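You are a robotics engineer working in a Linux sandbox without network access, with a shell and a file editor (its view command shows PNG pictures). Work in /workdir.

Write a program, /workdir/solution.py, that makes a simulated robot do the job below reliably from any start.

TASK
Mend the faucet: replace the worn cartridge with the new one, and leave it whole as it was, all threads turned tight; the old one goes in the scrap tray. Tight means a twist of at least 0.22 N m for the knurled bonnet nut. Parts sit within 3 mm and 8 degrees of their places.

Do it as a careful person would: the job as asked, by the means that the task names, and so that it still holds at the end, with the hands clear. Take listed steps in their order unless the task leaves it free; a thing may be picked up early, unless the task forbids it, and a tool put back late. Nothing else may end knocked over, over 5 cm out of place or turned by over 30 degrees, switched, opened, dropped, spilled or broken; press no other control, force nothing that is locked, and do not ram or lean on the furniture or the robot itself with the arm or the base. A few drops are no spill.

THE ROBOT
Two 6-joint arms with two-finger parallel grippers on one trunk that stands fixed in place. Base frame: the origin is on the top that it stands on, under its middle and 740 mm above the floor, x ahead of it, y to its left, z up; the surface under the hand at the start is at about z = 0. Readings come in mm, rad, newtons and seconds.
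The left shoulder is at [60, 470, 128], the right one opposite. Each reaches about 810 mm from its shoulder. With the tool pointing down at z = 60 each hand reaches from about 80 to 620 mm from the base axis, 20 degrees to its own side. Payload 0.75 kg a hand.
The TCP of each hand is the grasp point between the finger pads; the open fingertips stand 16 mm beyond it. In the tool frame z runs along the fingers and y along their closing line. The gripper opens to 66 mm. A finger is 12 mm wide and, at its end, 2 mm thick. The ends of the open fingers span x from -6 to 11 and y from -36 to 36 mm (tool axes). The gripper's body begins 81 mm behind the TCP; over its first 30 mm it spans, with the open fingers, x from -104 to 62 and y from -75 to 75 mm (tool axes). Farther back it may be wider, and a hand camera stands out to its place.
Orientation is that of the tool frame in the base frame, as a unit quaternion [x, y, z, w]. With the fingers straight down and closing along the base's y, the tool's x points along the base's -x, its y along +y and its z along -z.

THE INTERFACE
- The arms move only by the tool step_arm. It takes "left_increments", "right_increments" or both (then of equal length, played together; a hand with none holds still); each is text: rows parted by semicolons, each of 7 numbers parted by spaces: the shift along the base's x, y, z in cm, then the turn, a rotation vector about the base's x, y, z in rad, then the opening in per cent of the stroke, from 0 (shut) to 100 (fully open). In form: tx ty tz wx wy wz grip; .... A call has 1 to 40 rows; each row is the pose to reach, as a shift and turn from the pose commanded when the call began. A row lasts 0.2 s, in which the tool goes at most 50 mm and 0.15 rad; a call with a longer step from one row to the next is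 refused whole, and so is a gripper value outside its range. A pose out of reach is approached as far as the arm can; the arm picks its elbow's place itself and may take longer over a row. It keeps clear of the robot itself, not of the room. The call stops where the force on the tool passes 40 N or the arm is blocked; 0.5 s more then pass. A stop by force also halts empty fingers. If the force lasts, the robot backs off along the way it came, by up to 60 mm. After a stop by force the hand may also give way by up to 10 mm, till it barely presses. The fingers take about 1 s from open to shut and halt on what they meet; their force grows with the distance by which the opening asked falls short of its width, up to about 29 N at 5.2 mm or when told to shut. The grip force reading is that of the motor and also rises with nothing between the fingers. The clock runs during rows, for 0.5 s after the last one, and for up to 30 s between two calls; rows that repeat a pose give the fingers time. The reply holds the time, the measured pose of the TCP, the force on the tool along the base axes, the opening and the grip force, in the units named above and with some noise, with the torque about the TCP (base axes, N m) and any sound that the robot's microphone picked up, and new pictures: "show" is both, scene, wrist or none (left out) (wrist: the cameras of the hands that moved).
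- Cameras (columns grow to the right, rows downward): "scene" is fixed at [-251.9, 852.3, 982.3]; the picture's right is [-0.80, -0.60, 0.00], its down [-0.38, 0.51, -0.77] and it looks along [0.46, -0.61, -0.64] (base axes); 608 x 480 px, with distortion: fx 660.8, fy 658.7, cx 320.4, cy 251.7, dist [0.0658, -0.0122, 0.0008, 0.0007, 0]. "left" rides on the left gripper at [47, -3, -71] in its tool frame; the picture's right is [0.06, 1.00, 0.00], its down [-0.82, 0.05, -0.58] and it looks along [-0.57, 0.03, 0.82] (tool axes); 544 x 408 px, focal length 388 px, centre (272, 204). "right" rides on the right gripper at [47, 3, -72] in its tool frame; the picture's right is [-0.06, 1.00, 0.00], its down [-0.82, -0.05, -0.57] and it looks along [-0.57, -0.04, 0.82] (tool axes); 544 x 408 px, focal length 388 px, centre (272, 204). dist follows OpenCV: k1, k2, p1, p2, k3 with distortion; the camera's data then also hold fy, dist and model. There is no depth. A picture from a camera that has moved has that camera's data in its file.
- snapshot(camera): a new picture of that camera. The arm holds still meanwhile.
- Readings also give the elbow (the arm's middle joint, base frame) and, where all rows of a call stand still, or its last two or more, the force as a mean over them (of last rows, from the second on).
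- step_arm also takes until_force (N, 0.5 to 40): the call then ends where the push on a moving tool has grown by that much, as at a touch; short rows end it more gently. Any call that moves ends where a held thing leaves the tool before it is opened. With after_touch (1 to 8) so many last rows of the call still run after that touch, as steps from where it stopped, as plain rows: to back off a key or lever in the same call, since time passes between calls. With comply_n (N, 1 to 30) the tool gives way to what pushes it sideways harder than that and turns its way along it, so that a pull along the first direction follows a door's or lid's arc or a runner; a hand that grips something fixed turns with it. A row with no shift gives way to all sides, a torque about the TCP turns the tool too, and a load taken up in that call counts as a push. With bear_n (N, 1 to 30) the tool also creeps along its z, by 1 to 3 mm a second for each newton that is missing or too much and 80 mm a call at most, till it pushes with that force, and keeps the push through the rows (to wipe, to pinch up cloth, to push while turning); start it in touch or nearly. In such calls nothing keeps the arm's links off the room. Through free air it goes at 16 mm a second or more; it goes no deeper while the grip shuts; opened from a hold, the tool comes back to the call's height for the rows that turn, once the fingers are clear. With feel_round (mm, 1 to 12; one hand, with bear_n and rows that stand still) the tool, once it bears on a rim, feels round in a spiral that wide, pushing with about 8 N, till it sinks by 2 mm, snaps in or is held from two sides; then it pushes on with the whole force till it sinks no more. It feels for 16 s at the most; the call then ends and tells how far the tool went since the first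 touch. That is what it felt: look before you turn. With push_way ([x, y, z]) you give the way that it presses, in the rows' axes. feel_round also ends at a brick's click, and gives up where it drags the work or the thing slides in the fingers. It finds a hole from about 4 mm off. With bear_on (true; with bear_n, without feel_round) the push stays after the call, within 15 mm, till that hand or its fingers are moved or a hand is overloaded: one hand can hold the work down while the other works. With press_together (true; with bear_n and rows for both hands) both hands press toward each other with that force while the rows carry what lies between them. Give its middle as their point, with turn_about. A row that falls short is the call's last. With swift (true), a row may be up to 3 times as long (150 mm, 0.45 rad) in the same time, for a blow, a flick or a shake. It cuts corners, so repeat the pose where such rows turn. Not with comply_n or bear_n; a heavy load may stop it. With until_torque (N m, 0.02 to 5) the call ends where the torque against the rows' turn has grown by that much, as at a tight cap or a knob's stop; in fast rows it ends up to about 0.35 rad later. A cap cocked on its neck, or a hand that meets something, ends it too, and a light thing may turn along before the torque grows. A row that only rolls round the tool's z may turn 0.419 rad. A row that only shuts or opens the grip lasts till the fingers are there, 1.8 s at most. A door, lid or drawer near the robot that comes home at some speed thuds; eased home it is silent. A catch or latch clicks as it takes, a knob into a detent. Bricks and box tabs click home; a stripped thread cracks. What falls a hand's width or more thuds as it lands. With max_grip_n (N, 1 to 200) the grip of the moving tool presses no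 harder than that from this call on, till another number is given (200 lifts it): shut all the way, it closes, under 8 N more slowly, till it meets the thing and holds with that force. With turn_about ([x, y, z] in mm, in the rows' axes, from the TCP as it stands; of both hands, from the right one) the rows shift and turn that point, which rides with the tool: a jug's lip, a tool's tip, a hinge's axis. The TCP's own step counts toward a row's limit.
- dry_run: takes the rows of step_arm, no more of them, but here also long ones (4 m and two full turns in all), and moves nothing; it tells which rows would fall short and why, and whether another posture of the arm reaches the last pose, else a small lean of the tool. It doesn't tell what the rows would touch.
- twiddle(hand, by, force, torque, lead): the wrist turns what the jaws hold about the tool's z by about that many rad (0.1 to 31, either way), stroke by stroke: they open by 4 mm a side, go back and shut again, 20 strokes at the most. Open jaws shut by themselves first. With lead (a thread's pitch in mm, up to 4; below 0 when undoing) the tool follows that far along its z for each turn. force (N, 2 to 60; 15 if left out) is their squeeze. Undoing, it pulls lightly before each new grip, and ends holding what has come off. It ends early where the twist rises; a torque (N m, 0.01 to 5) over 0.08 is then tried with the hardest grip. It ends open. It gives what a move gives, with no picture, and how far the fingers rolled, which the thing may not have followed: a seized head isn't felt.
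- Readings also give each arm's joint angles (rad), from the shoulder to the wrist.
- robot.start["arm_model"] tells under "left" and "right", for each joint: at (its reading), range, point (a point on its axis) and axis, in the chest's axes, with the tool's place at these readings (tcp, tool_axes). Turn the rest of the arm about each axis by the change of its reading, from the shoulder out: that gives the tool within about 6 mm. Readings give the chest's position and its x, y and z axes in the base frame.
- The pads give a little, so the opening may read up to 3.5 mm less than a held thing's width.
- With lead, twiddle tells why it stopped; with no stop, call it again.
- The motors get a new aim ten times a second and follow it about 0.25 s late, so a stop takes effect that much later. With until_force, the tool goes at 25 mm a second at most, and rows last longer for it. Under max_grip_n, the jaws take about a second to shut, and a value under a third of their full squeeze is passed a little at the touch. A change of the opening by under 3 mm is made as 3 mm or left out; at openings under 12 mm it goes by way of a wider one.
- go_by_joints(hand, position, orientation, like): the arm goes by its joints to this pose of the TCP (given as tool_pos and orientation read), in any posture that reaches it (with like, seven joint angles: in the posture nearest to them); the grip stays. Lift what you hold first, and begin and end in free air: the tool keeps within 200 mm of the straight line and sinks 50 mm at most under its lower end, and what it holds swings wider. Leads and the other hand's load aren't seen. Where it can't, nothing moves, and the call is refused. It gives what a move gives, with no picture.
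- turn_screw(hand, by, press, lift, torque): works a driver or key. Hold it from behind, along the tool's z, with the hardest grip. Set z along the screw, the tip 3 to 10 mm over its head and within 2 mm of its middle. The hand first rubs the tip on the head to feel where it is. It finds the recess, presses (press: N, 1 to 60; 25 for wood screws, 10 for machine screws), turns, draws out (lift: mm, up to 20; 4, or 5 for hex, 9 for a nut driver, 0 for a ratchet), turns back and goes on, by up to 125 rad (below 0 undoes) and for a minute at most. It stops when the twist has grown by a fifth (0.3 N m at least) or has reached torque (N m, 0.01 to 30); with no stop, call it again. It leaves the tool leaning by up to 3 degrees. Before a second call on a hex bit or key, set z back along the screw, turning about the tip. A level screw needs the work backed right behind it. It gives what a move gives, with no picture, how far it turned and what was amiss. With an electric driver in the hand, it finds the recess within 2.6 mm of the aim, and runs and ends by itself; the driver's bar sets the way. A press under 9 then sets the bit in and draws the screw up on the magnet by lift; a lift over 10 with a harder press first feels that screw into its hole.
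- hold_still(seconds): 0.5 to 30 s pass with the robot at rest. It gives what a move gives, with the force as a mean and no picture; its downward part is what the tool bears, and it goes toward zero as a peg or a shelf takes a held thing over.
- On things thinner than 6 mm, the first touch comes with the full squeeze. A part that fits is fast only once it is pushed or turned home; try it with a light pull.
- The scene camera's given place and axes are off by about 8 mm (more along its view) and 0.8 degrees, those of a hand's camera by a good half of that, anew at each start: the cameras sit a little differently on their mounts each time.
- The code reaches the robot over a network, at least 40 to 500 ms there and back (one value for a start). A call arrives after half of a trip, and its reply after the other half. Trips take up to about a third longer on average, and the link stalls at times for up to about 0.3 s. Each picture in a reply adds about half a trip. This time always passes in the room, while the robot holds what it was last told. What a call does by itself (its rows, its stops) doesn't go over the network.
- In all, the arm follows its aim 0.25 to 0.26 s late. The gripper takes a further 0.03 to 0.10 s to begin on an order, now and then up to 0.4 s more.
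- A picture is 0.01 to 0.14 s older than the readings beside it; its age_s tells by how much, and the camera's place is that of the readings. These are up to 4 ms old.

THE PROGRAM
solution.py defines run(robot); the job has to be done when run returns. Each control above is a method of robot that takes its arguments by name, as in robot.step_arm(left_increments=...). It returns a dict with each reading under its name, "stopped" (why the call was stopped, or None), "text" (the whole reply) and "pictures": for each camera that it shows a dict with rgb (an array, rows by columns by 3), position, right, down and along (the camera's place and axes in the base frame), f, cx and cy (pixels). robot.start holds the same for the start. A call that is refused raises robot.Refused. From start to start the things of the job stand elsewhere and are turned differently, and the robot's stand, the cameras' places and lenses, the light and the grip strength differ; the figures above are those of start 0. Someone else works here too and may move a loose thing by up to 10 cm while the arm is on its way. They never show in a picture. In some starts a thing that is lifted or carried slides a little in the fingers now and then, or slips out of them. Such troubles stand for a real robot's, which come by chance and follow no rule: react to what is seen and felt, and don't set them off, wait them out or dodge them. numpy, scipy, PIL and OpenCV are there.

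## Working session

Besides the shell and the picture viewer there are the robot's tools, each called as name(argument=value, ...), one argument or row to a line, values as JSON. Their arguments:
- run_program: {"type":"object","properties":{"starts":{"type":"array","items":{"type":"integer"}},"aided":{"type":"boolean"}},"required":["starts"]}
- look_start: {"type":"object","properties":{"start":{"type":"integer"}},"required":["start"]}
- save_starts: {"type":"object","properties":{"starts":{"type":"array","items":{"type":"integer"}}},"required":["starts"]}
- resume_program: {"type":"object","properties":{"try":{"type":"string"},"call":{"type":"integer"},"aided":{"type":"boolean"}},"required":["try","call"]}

Start 0 reads:
clock: 0.0
left_tool_pos: [311.4, 168.6, 311.5]
left_orientation: [0.002, 1.0, 0.007, -0.006]
left_wrist_force: [-0.4, -0.4, 0.0]
left_wrist_torque: [0.01, 0.01, 0.0]
left_grip_width: 66.0
left_grip_force: 0.0
left_joint angles: [0.876, 0.183, 0.0, 1.051, 0.0, 1.927, 0.871]
left_elbow: [133.0, 382.9, 412.0]
right_tool_pos: [268.9, -103.8, 286.3]
right_orientation: [-0.003, 1.0, -0.009, -0.005]
right_wrist_force: [0.1, -0.7, -0.4]
right_wrist_torque: [0.0, -0.01, 0.0]
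right_grip_width: 66.0
right_grip_force: 0.0
right_joint angles: [1.052, 0.274, 0.0, 1.009, 0.002, 1.88, 1.045]
right_elbow: [128.9, -350.0, 401.2]
chest position: [0.2, 0.0, 128.0]
chest axes: [[1.0, -0.0002, 0.0], [0.0002, 1.0, 0.0], [0.0, 0.0, 1.0]]
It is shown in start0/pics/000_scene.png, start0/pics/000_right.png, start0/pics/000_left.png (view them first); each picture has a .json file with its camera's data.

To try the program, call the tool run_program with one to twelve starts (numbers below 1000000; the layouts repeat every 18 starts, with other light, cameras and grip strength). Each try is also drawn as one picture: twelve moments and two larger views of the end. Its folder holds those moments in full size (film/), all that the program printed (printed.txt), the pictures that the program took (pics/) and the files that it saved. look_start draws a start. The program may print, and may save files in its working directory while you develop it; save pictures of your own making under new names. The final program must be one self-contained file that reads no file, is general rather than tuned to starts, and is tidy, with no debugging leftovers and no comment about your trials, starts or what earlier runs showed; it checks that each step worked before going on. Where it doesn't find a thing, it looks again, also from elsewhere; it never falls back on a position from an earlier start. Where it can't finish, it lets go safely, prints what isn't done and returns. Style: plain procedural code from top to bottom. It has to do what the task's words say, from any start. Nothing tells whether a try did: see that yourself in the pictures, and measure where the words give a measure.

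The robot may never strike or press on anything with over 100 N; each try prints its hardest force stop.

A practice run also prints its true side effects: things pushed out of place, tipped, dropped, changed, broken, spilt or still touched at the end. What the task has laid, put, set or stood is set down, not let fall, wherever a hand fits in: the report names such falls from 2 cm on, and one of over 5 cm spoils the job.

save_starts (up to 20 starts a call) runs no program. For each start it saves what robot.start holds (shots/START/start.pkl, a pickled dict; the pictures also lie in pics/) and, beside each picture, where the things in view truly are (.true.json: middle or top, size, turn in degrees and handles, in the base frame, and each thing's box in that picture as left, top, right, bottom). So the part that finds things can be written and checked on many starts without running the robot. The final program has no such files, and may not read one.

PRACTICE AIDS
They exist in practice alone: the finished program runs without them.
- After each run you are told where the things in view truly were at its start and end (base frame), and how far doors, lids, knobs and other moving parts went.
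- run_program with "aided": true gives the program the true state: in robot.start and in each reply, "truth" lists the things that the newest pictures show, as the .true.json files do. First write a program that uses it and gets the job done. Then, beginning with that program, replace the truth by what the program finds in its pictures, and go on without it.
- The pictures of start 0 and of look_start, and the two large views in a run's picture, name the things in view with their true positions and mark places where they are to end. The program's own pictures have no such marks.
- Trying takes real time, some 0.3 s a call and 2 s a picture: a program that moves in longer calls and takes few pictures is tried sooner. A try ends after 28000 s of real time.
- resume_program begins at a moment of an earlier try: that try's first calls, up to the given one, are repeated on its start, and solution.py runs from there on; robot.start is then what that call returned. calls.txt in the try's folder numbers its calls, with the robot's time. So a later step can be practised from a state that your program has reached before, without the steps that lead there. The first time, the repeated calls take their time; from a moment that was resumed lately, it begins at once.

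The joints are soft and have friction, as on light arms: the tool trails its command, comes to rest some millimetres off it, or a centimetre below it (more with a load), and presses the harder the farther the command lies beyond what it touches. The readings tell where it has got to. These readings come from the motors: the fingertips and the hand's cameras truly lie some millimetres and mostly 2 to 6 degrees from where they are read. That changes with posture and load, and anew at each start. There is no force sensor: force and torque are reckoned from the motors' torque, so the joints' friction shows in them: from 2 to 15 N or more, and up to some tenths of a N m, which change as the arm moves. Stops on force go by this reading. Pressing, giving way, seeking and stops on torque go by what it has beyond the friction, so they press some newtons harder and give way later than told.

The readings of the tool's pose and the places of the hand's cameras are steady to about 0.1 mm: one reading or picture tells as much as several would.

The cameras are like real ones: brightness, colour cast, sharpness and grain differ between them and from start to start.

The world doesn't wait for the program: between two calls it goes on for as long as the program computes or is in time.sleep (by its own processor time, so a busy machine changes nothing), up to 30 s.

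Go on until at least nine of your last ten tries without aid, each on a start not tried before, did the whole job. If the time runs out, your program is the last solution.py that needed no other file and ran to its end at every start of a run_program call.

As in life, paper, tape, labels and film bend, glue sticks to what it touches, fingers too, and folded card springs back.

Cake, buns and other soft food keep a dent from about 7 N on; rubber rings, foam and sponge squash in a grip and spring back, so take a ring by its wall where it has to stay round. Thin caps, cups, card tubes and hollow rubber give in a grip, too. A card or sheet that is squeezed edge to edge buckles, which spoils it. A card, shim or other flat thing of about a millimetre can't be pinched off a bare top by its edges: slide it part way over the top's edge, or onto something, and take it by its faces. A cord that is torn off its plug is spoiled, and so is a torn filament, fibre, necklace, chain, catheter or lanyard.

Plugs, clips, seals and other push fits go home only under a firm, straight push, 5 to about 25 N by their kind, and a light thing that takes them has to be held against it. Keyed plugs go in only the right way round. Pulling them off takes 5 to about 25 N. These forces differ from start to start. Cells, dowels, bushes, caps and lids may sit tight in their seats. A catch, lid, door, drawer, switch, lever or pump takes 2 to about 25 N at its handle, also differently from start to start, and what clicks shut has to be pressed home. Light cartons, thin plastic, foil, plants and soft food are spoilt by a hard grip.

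```bash
cd /workdir; ls -laR . | head -50; cat start0/pics/*.json; nproc; free -g; python3 -c "import numpy, scipy, cv2, PIL; print(numpy.__version__, scipy.__version__, cv2.__version__, PIL.__version__)"; python3 --version; pip list 2>/dev/null
```

```text
.:
total 16
drwxr-xr-x  4 agent agent 4096 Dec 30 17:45 .
drwxr-xr-x 22 root  root  4096 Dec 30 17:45 ..
drwxr-xr-x  2 agent agent 4096 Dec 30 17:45 pics
drwxr-xr-x  3 agent agent 4096 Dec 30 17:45 start0

./pics:
total 8
drwxr-xr-x 2 agent agent 4096 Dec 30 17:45 .
drwxr-xr-x 4 agent agent 4096 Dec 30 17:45 ..

./start0:
total 12
drwxr-xr-x 3 agent agent 4096 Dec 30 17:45 .
drwxr-xr-x 4 agent agent 4096 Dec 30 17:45 ..
drwxr-xr-x 2 agent agent 4096 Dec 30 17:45 pics

./start0/pics:
total 1036
drwxr-xr-x 2 agent agent   4096 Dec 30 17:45 .
drwxr-xr-x 3 agent agent   4096 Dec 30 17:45 ..
-rw-r--r-- 1 agent agent    194 Jan  1  1970 000_left.json
-rw-r--r-- 1 agent agent 289959 Jan  1  1970 000_left.png
-rw-r--r-- 1 agent agent    197 Jan  1  1970 000_right.json
-rw-r--r-- 1 agent agent 281694 Jan  1  1970 000_right.png
-rw-r--r-- 1 agent agent    275 Jan  1  1970 000_scene.json
-rw-r--r-- 1 agent agent 466390 Jan  1  1970 000_scene.png
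{"position": [264.7, 164.7, 382.6], "right": [-0.055, 0.9984, 0.0153], "down": [0.8242, 0.0367, 0.5652], "along": [0.5636, 0.0437, -0.8248], "f": 387.8, "cx": 272.0, "cy": 204.0, "age_s": 0.031}{"position": [220.8, -99.8, 357.9], "right": [0.0539, 0.9983, -0.0192], "down": [0.8234, -0.0335, 0.5664], "along": [0.5648, -0.0463, -0.8239], "f": 387.8, "cx": 272.0, "cy": 204.0, "age_s": 0.042}{"position": [-251.9, 852.3, 982.3], "right": [-0.7994, -0.6008, 0.0], "down": [-0.3844, 0.5115, -0.7685], "along": [0.4617, -0.6143, -0.6399], "f": 660.8, "cx": 320.4, "cy": 251.7, "fy": 658.7, "dist": [0.0658, -0.0122, 0.0008, 0.0007, 0], "model": "radial", "age_s": 0.106}2
               total        used        free      shared  buff/cache   available
Mem:               3           0           3           0           0           3
Swap:              0           0           0
2.3.5 1.16.1 4.12.0 12.3.0
Python 3.13.15
```

View /workdir/start0/pics/000_scene.png

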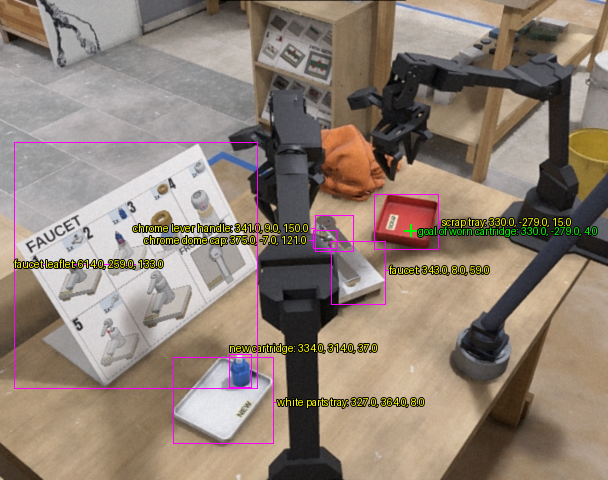

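View /workdir/start0/pics/000_right.png

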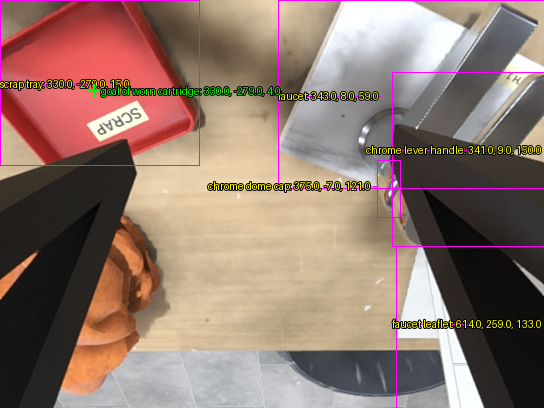

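View /workdir/start0/pics/000_left.png

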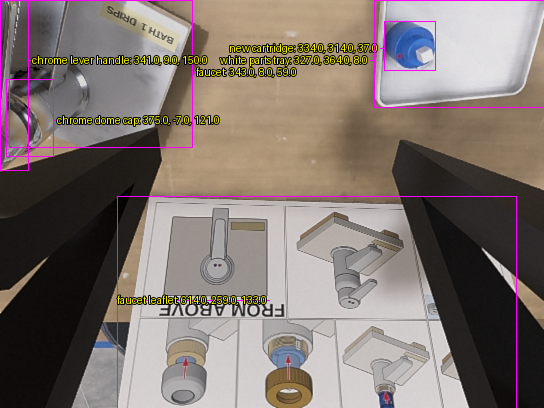

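save_starts(
  starts=[0,1,2,3,4,5,6,7,8,9,10,11,12,13,14,15,16,17],
)

```text
shots/0: start.pkl, pics/000_scene.true.json, pics/000_right.true.json, pics/000_left.true.json
shots/1: start.pkl, pics/000_scene.true.json, pics/000_right.true.json, pics/000_left.true.json
shots/2: start.pkl, pics/000_scene.true.json, pics/000_right.true.json, pics/000_left.true.json
shots/3: start.pkl, pics/000_scene.true.json, pics/000_right.true.json, pics/000_left.true.json
shots/4: start.pkl, pics/000_scene.true.json, pics/000_right.true.json, pics/000_left.true.json
shots/5: start.pkl, pics/000_scene.true.json, pics/000_right.true.json, pics/000_left.true.json
shots/6: start.pkl, pics/000_scene.true.json, pics/000_right.true.json, pics/000_left.true.json
shots/7: start.pkl, pics/000_scene.true.json, pics/000_right.true.json, pics/000_left.true.json
shots/8: start.pkl, pics/000_scene.true.json, pics/000_right.true.json, pics/000_left.true.json
shots/9: start.pkl, pics/000_scene.true.json, pics/000_right.true.json, pics/000_left.true.json
shots/10: start.pkl, pics/000_scene.true.json, pics/000_right.true.json, pics/000_left.true.json
shots/11: start.pkl, pics/000_scene.true.json, pics/000_right.true.json, pics/000_left.true.json
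shots/12: start.pkl, pics/000_scene.true.json, pics/000_right.true.json, pics/000_left.true.json
shots/13: start.pkl, pics/000_scene.true.json, pics/000_right.true.json, pics/000_left.true.json
shots/14: start.pkl, pics/000_scene.true.json, pics/000_right.true.json, pics/000_left.true.json
shots/15: start.pkl, pics/000_scene.true.json, pics/000_right.true.json, pics/000_left.true.json
shots/16: start.pkl, pics/000_scene.true.json, pics/000_right.true.json, pics/000_left.true.json
shots/17: start.pkl, pics/000_scene.true.json, pics/000_right.true.json, pics/000_left.true.json
```

look_start(
  start=1,
)

```text
clock: 0.0
left_tool_pos: [318.7, 154.1, 286.4]
left_orientation: [0.002, 1.0, 0.009, -0.007]
left_wrist_force: [0.7, -1.1, -0.8]
left_wrist_torque: [-0.01, -0.02, 0.0]
left_grip_width: 65.9
left_grip_force: 0.1
left_joint angles: [0.885, 0.216, 0.0, 1.091, 0.0, 1.855, 0.88]
left_elbow: [138.0, 375.2, 408.0]
right_tool_pos: [272.2, -94.1, 286.1]
right_orientation: [-0.003, 1.0, -0.01, -0.006]
right_wrist_force: [-0.4, 0.1, 0.3]
right_wrist_torque: [0.01, 0.0, 0.02]
right_grip_width: 65.9
right_grip_force: 0.0
right_joint angles: [1.056, 0.318, 0.0, 0.944, 0.002, 1.902, 1.049]
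right_elbow: [134.0, -338.9, 394.0]
chest position: [0.0, -0.1, 128.0]
chest axes: [[1.0, -0.0002, 0.0], [0.0002, 1.0, 0.0], [0.0, 0.0, 1.0]]
pictures: runs/002_start1/pics/000_scene.png, runs/002_start1/pics/000_right.png, runs/002_start1/pics/000_left.png
```

```bash
cd /workdir; ls shots/0 shots/0/pics; cat shots/0/pics/*.true.json; python3 -c "
import pickle
d=pickle.load(open('shots/0/start.pkl','rb'))
for k,v in d.items():
    if k=='pictures':
        for c,p in v.items(): print(c,{a:(b if a!='rgb' else b.shape) for a,b in p.items()})
    else: print(k,repr(v))
"
```

```text
shots/0:
pics
start.pkl

shots/0/pics:
000_left.json
000_left.png
000_left.true.json
000_right.json
000_right.png
000_right.true.json
000_scene.json
000_scene.png
000_scene.true.json
{"time_s": 0.0, "things": [{"name": "faucet", "centre": [343.0, 8.0, 59.0], "size": [180.0, 171.0, 117.0], "yaw": -115.0, "tilt": 0, "foot_top_z": [0.0, 117.0], "box": [9, 0, 192, 147]}, {"name": "new cartridge", "centre": [334.0, 314.0, 37.0], "size": [35.0, 38.0, 66.0], "yaw": 119.0, "tilt": 0, "foot_top_z": [4.0, 70.0], "box": [384, 21, 435, 70]}, {"name": "chrome dome cap", "centre": [375.0, -7.0, 121.0], "size": [51.0, 51.0, 28.0], "yaw": -115.0, "tilt": 0, "foot_top_z": [107.0, 135.0], "box": [6, 79, 53, 156]}, {"name": "chrome lever handle", "centre": [341.0, 9.0, 150.0], "size": [44.0, 120.0, 26.0], "yaw": -115.0, "tilt": 0, "foot_top_z": [137.0, 163.0], "box": [0, 0, 28, 170]}, {"name": "scrap tray", "top": [330.0, -279.0, 4.0], "size": [154.0, 124.0], "yaw": -69.0}, {"name": "scrap tray", "centre": [330.0, -279.0, 15.0], "size": [160.0, 130.0, 30.0], "yaw": -69.0, "tilt": 0, "foot_top_z": [0.0, 30.0]}, {"name": "white parts tray", "centre": [327.0, 364.0, 8.0], "size": [150.0, 120.0, 16.0], "yaw": -83.0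, "tilt": 0, "foot_top_z": [0.0, 16.0], "box": [374, 0, 544, 107]}, {"name": "faucet leaflet", "centre": [614.0, 259.0, 133.0], "size": [420.0, 193.0, 265.0], "yaw": -91.0, "tilt": 0, "foot_top_z": [0.0, 265.0], "box": [117, 196, 516, 408]}]}{"time_s": 0.0, "things": [{"name": "faucet", "centre": [343.0, 8.0, 59.0], "size": [180.0, 171.0, 117.0], "yaw": -115.0, "tilt": 0, "foot_top_z": [0.0, 117.0], "box": [278, 0, 544, 188]}, {"name": "new cartridge", "centre": [334.0, 314.0, 37.0], "size": [35.0, 38.0, 66.0], "yaw": 119.0, "tilt": 0, "foot_top_z": [4.0, 70.0]}, {"name": "chrome dome cap", "centre": [375.0, -7.0, 121.0], "size": [51.0, 51.0, 28.0], "yaw": -115.0, "tilt": 0, "foot_top_z": [107.0, 135.0], "box": [377, 160, 400, 217]}, {"name": "chrome lever handle", "centre": [341.0, 9.0, 150.0], "size": [44.0, 120.0, 26.0], "yaw": -115.0, "tilt": 0, "foot_top_z": [137.0, 163.0], "box": [392, 72, 544, 246]}, {"name": "scrap tray", "top": [330.0, -279.0, 4.0], "size": [154.0, 124.0], "yaw": -69.0}, {"name": "scrap tray", "centre": [330.0, -279.0, 15.0], "size": [160.0, 130.0, 30.0], "yaw": -69.0, "tilt": 0, "foot_top_z": [0.0, 30.0], "box": [0, 0, 199, 165]}, {"name": "white parts tray", "centre": [327.0, 364.0, 8.0], "size": [150.0, 120.0, 16.0], "yaw": -83.0, "tilt": 0, "foot_top_z": [0.0, 16.0]}, {"name": "faucet leaflet", "centre": [614.0, 259.0, 133.0], "size": [420.0, 193.0, 265.0], "yaw": -91.0, "tilt": 0, "foot_top_z": [0.0, 265.0], "box": [396, 246, 544, 408]}]}{"time_s": 0.0, "things": [{"name": "faucet", "centre": [343.0, 8.0, 59.0], "size": [180.0, 171.0, 117.0], "yaw": -115.0, "tilt": 0, "foot_top_z": [0.0, 117.0], "box": [331, 241, 385, 304]}, {"name": "new cartridge", "centre": [334.0, 314.0, 37.0], "size": [35.0, 38.0, 66.0], "yaw": 119.0, "tilt": 0, "foot_top_z":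 [4.0, 70.0], "box": [229, 354, 251, 387]}, {"name": "chrome dome cap", "centre": [375.0, -7.0, 121.0], "size": [51.0, 51.0, 28.0], "yaw": -115.0, "tilt": 0, "foot_top_z": [107.0, 135.0], "box": [313, 230, 337, 248]}, {"name": "chrome lever handle", "centre": [341.0, 9.0, 150.0], "size": [44.0, 120.0, 26.0], "yaw": -115.0, "tilt": 0, "foot_top_z": [137.0, 163.0], "box": [315, 215, 353, 251]}, {"name": "scrap tray", "top": [330.0, -279.0, 4.0], "size": [154.0, 124.0], "yaw": -69.0}, {"name": "scrap tray", "centre": [330.0, -279.0, 15.0], "size": [160.0, 130.0, 30.0], "yaw": -69.0, "tilt": 0, "foot_top_z": [0.0, 30.0], "box": [374, 194, 438, 249]}, {"name": "white parts tray", "centre": [327.0, 364.0, 8.0], "size": [150.0, 120.0, 16.0], "yaw": -83.0, "tilt": 0, "foot_top_z": [0.0, 16.0], "box": [173, 357, 273, 443]}, {"name": "faucet leaflet", "centre": [614.0, 259.0, 133.0], "size": [420.0, 193.0, 265.0], "yaw": -91.0, "tilt": 0, "foot_top_z": [0.0, 265.0], "box": [14, 142, 257, 388]}]}stopped None
text 'clock: 0.0\nleft_tool_pos: [311.4, 168.6, 311.5]\nleft_orientation: [0.002, 1.0, 0.007, -0.006]\nleft_wrist_force: [-0.4, -0.4, 0.0]\nleft_wrist_torque: [0.01, 0.01, 0.0]\nleft_grip_width: 66.0\nleft_grip_force: 0.0\nleft_joint angles: [0.876, 0.183, 0.0, 1.051, 0.0, 1.927, 0.871]\nleft_elbow: [133.0, 382.9, 412.0]\nright_tool_pos: [268.9, -103.8, 286.3]\nright_orientation: [-0.003, 1.0, -0.009, -0.005]\nright_wrist_force: [0.1, -0.7, -0.4]\nright_wrist_torque: [0.0, -0.01, 0.0]\nright_grip_width: 66.0\nright_grip_force: 0.0\nright_joint angles: [1.052, 0.274, 0.0, 1.009, 0.002, 1.88, 1.045]\nright_elbow: [128.9, -350.0, 401.2]\nchest position: [0.2, 0.0, 128.0]\nchest axes: [[1.0, -0.0002, 0.0], [0.0002, 1.0, 0.0], [0.0, 0.0, 1.0]]'
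clock 0.0
left_tool_pos [311.4, 168.6, 311.5]
left_orientation [0.002, 1.0, 0.007, -0.006]
left_wrist_force [-0.4, -0.4, 0.0]
left_wrist_torque [0.01, 0.01, 0.0]
left_grip_width 66.0
left_grip_force 0.0
left_joint angles [0.876, 0.183, 0.0, 1.051, 0.0, 1.927, 0.871]
left_elbow [133.0, 382.9, 412.0]
right_tool_pos [268.9, -103.8, 286.3]
right_orientation [-0.003, 1.0, -0.009, -0.005]
right_wrist_force [0.1, -0.7, -0.4]
right_wrist_torque [0.0, -0.01, 0.0]
right_grip_width 66.0
right_grip_force 0.0
right_joint angles [1.052, 0.274, 0.0, 1.009, 0.002, 1.88, 1.045]
right_elbow [128.9, -350.0, 401.2]
chest position [0.2, 0.0, 128.0]
chest axes [[1.0, -0.0002, 0.0], [0.0002, 1.0, 0.0], [0.0, 0.0, 1.0]]
scene {'position': array([-251.9,  852.3,  982.3]), 'right': array([-0.7994, -0.6008,  0.    ]), 'down': array([-0.3844,  0.5115, -0.7685]), 'along': array([ 0.4617, -0.6143, -0.6399]), 'f': 660.8, 'cx': 320.4, 'cy': 251.7, 'fy': 658.7, 'dist': array([ 0.0658, -0.0122,  0.0008,  0.0007,  0.    ]), 'model': 'radial', 'age_s': 0.106, 'rgb': (480, 608, 3)}
right {'position': array([220.8, -99.8, 357.9]), 'right': array([ 0.0539,  0.9983, -0.0192]), 'down': array([ 0.8234, -0.0335,  0.5664]), 'along': array([ 0.5648, -0.0463, -0.8239]), 'f': 387.8, 'cx': 272.0, 'cy': 204.0, 'age_s': 0.042, 'rgb': (408, 544, 3)}
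left {'position': array([264.7, 164.7, 382.6]), 'right': array([-0.055 ,  0.9984,  0.0153]), 'down': array([0.8242, 0.0367, 0.5652]), 'along': array([ 0.5636,  0.0437, -0.8248]), 'f': 387.8, 'cx': 272.0, 'cy': 204.0, 'age_s': 0.031, 'rgb': (408, 544, 3)}
arm_model {'left': {'at': [0.87528, 0.18326, 0.00017, 1.05051, 0.00035, 1.92737, 0.87127], 'range': [[-3.05433, 3.05433], [-1.81514, 1.22173], [0.0, 0.0], [0.03491, 3.10669], [-3.05433, 3.05433], [-1.8326, 2.19911], [-3.05433, 3.05433]], 'point': [[60.0, 470.0, -48.0], [60.0, 470.0, 0.0], [60.0, 470.0, 0.0], [132.6, 383.1, 284.2], [253.5, 238.1, 350.3], [314.0, 165.7, 383.4], [312.6, 167.2, 278.6]], 'axis': [[0.0, 0.0, -1.0], [0.7678, 0.6407, 0.0], [0.0, 0.0, 0.0], [0.7678, 0.6407, 0.0], [-0.6047, 0.7246, -0.3307], [0.7678, 0.6407, -0.0004], [0.0128, -0.0148, 0.9998]], 'slides': [False, False, False, False, False, False, False], 'tcp': [311.5, 168.6, 183.7], 'tool_axes': [[-0.9999, 0.0034, 0.012], [0.0036, 0.9999, 0.0147], [-0.012, 0.0148, -0.9998]]}, 'right': {'at': [1.05243, 0.27367, 0.0, 1.00915, 0.00105, 1.88042, 1.04475], 'range': [[-3.05433, 3.05433], [-1.81514, 1.22173], [0.0, 0.0], [0.03491, 3.10669], [-3.05433, 3.05433], [-1.8326, 2.19911], [-3.05433, 3.05433]], 'point': [[60.0, -470.0, -48.0], [60.0, -470.0, 0.0], [60.0, -470.0, 0.0], [128.6, -349.8, 272.8], [223.6, -183.2, 329.6], [271.1, -99.9, 357.9], [269.9, -101.8, 253.2]], 'axis': [[0.0, 0.0, 1.0], [-0.8686, 0.4955, 0.0], [0.0, 0.0, 0.0], [-0.8686, 0.4955, 0.0], [0.4751, 0.8329, 0.2839], [-0.8688, 0.4952, 0.0011], [-0.0117, -0.0183, -0.9998]], 'slides': [False, False, False, False, False, False, False], 'tcp': [268.9, -103.6, 158.2], 'tool_axes': [[-0.9999, -0.0072, 0.011], [-0.0074, 0.9998, -0.0183], [-0.0109, -0.0183, -0.9998]]}}
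```

```bash
cd /workdir; python3 -c "
from PIL import Image
for c,(w,h) in (('scene',(608,480)),('left',(544,408)),('right',(544,408))):
  for part in range(2):
    M=Image.new('RGB',(w*3,h*3))
    for i in range(9):
        M.paste(Image.open(f'shots/{i+9*part}/pics/000_{c}.png'),((i%3)*w,(i//3)*h))
    M.save(f'pics/m_{c}{part}.png')
"
```

```text
(no output)
```

View /workdir/pics/m_scene0.png

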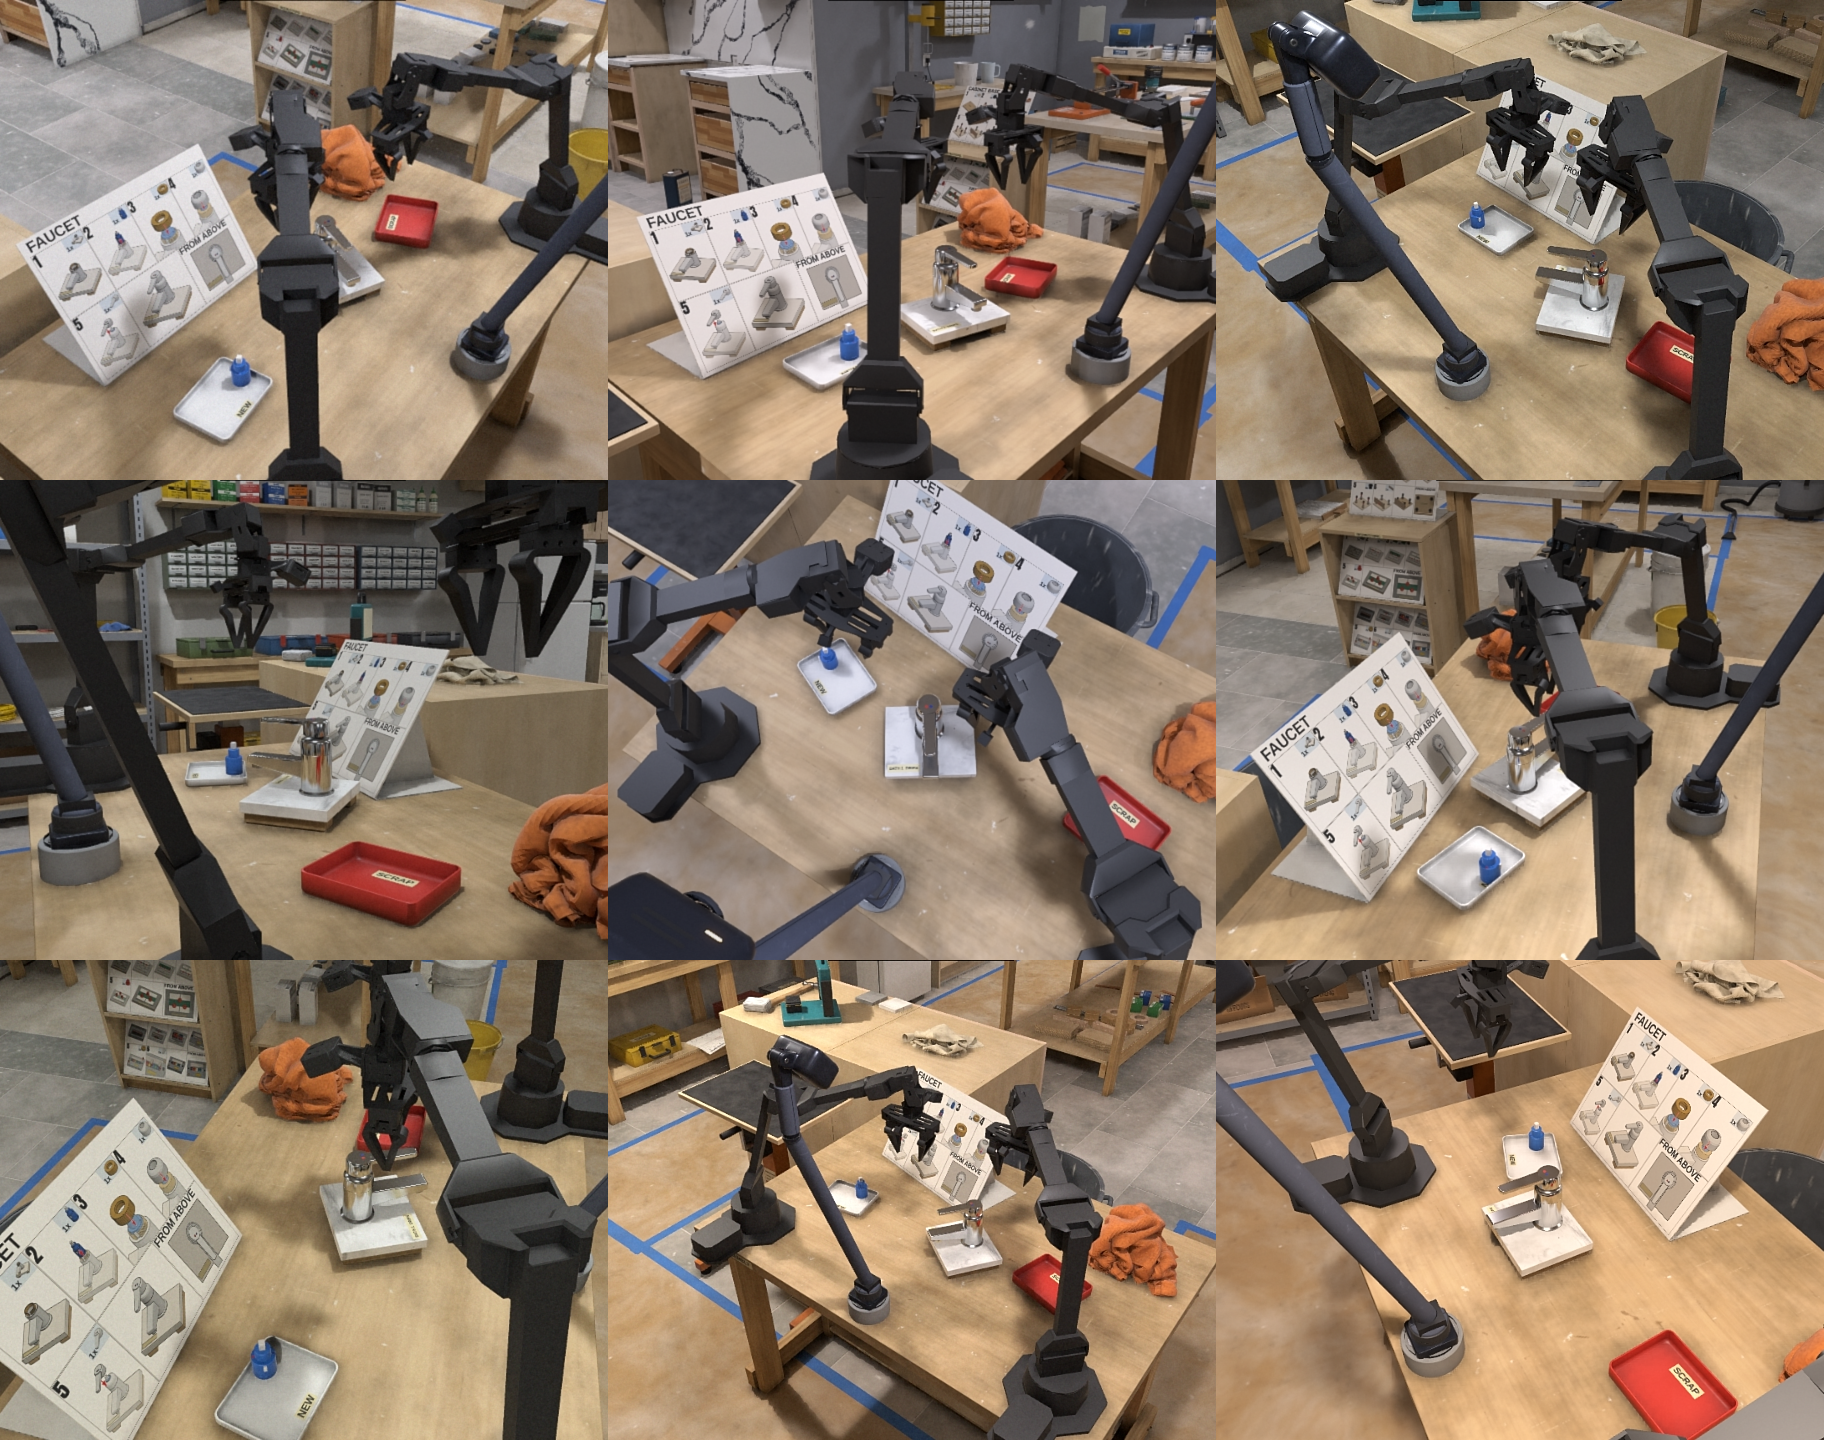

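View /workdir/pics/m_scene1.png

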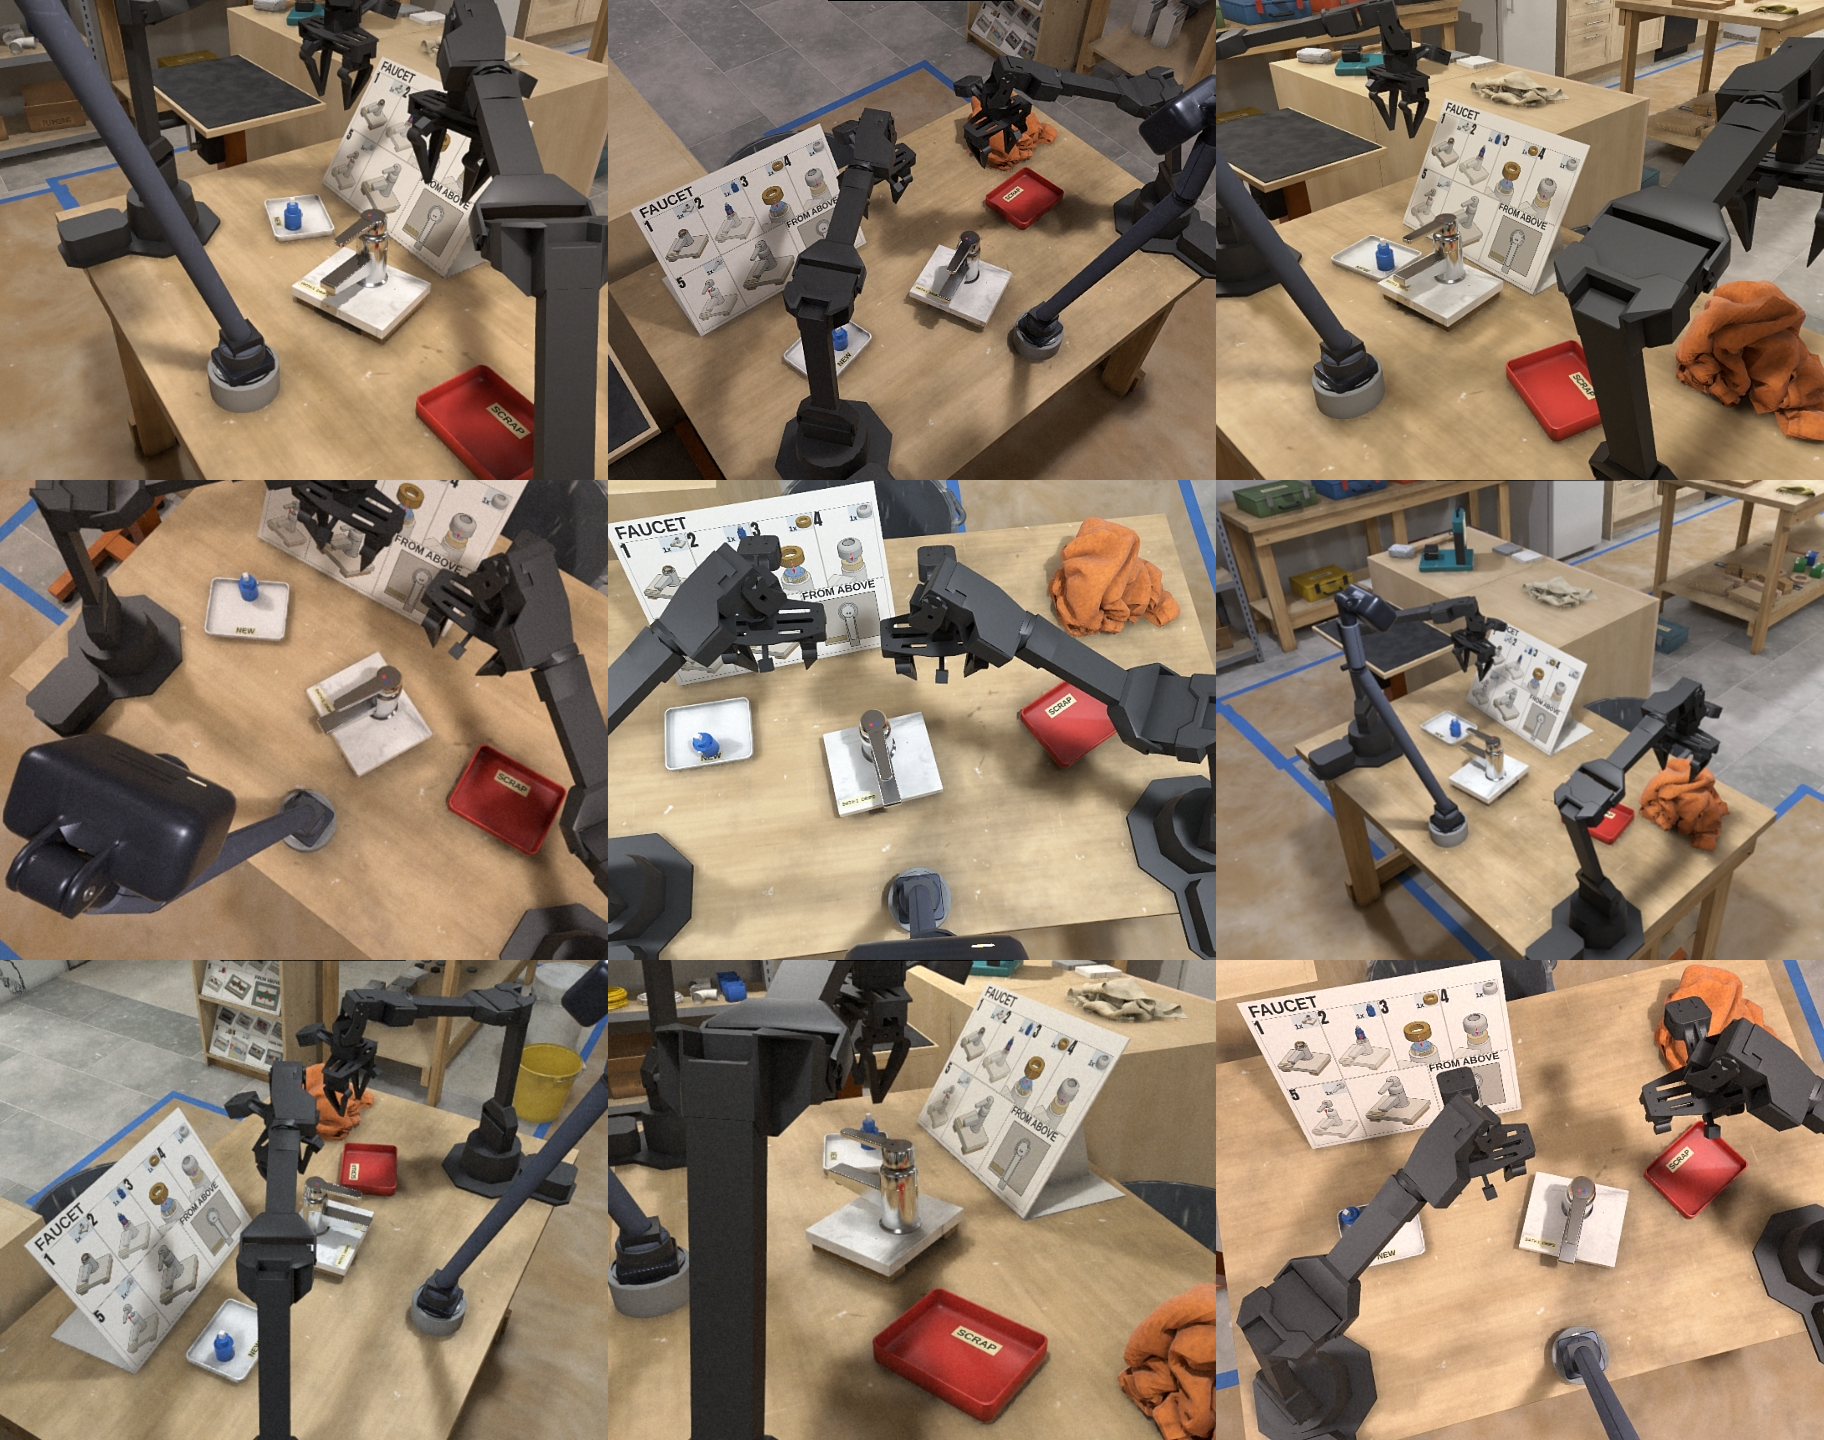

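```bash
cd /workdir; python3 -c "
import json,pickle
for i in range(18):
    seen={}
    for c in ('scene','left','right'):
        for t in json.load(open(f'shots/{i}/pics/000_{c}.true.json'))['things']:
            if 'centre' in t: seen[t['name']]=t
    d=pickle.load(open(f'shots/{i}/start.pkl','rb'))
    print(i, d['left_tool_pos'],d['right_tool_pos'],d['pictures']['scene']['position'])
    print('   ', '; '.join(f\"{n}: {[int(x) for x in t['centre']]} {[int(x) for x in t['size']]} {int(t['yaw'])}\" for n,t in seen.items()))
"
```

```text
0 [311.4, 168.6, 311.5] [268.9, -103.8, 286.3] [-251.9  852.3  982.3]
    faucet: [343, 8, 59] [180, 171, 117] -115; new cartridge: [334, 314, 37] [35, 38, 66] 119; chrome dome cap: [375, -7, 121] [51, 51, 28] -115; chrome lever handle: [341, 9, 150] [44, 120, 26] -115; scrap tray: [330, -279, 15] [160, 130, 30] -69; white parts tray: [327, 364, 8] [150, 120, 16] -83; faucet leaflet: [614, 259, 133] [420, 193, 265] -91
1 [318.7, 154.1, 286.4] [272.2, -94.1, 286.1] [-473.5  971.   617. ]
    faucet: [290, 57, 59] [180, 171, 117] -106; new cartridge: [355, 275, 37] [35, 38, 66] -6; chrome dome cap: [324, 47, 121] [51, 51, 28] -106; chrome lever handle: [287, 57, 150] [44, 120, 26] -106; scrap tray: [328, -228, 15] [160, 130, 30] -73; white parts tray: [359, 308, 8] [150, 120, 16] -92; faucet leaflet: [587, 289, 133] [420, 193, 265] -88
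2 [266.7, 111.2, 286.5] [265.2, -114.7, 306.8] [-440.3 -659.8 1005.1]
    faucet: [281, -31, 59] [180, 171, 117] -150; new cartridge: [325, 333, 37] [35, 38, 66] -20; chrome dome cap: [299, -61, 121] [51, 51, 28] -150; chrome lever handle: [280, -28, 150] [44, 120, 26] -150; white parts tray: [339, 285, 8] [150, 120, 16] -89; scrap tray: [303, -269, 15] [160, 130, 30] -82; faucet leaflet: [561, 293, 133] [420, 193, 265] -91
3 [300.4, 187.3, 287.0] [300.1, -470.3, 324.2] [ -52.6 -910.   358.3]Traceback (most recent call last):
  File "<string>", line 10, in <module>
    print('   ', '; '.join(f"{n}: {[int(x) for x in t['centre']]} {[int(x) for x in t['size']]} {int(t['yaw'])}" for n,t in seen.items()))
                 ~~~~~~~~~^^^^^^^^^^^^^^^^^^^^^^^^^^^^^^^^^^^^^^^^^^^^^^^^^^^^^^^^^^^^^^^^^^^^^^^^^^^^^^^^^^^^^^^^^^^^^^^^^^^^^^^^^^^^^^^
  File "<string>", line 10, in <genexpr>
    print('   ', '; '.join(f"{n}: {[int(x) for x in t['centre']]} {[int(x) for x in t['size']]} {int(t['yaw'])}" for n,t in seen.items()))
                                                                                    ~^^^^^^^^
KeyError: 'size'
```

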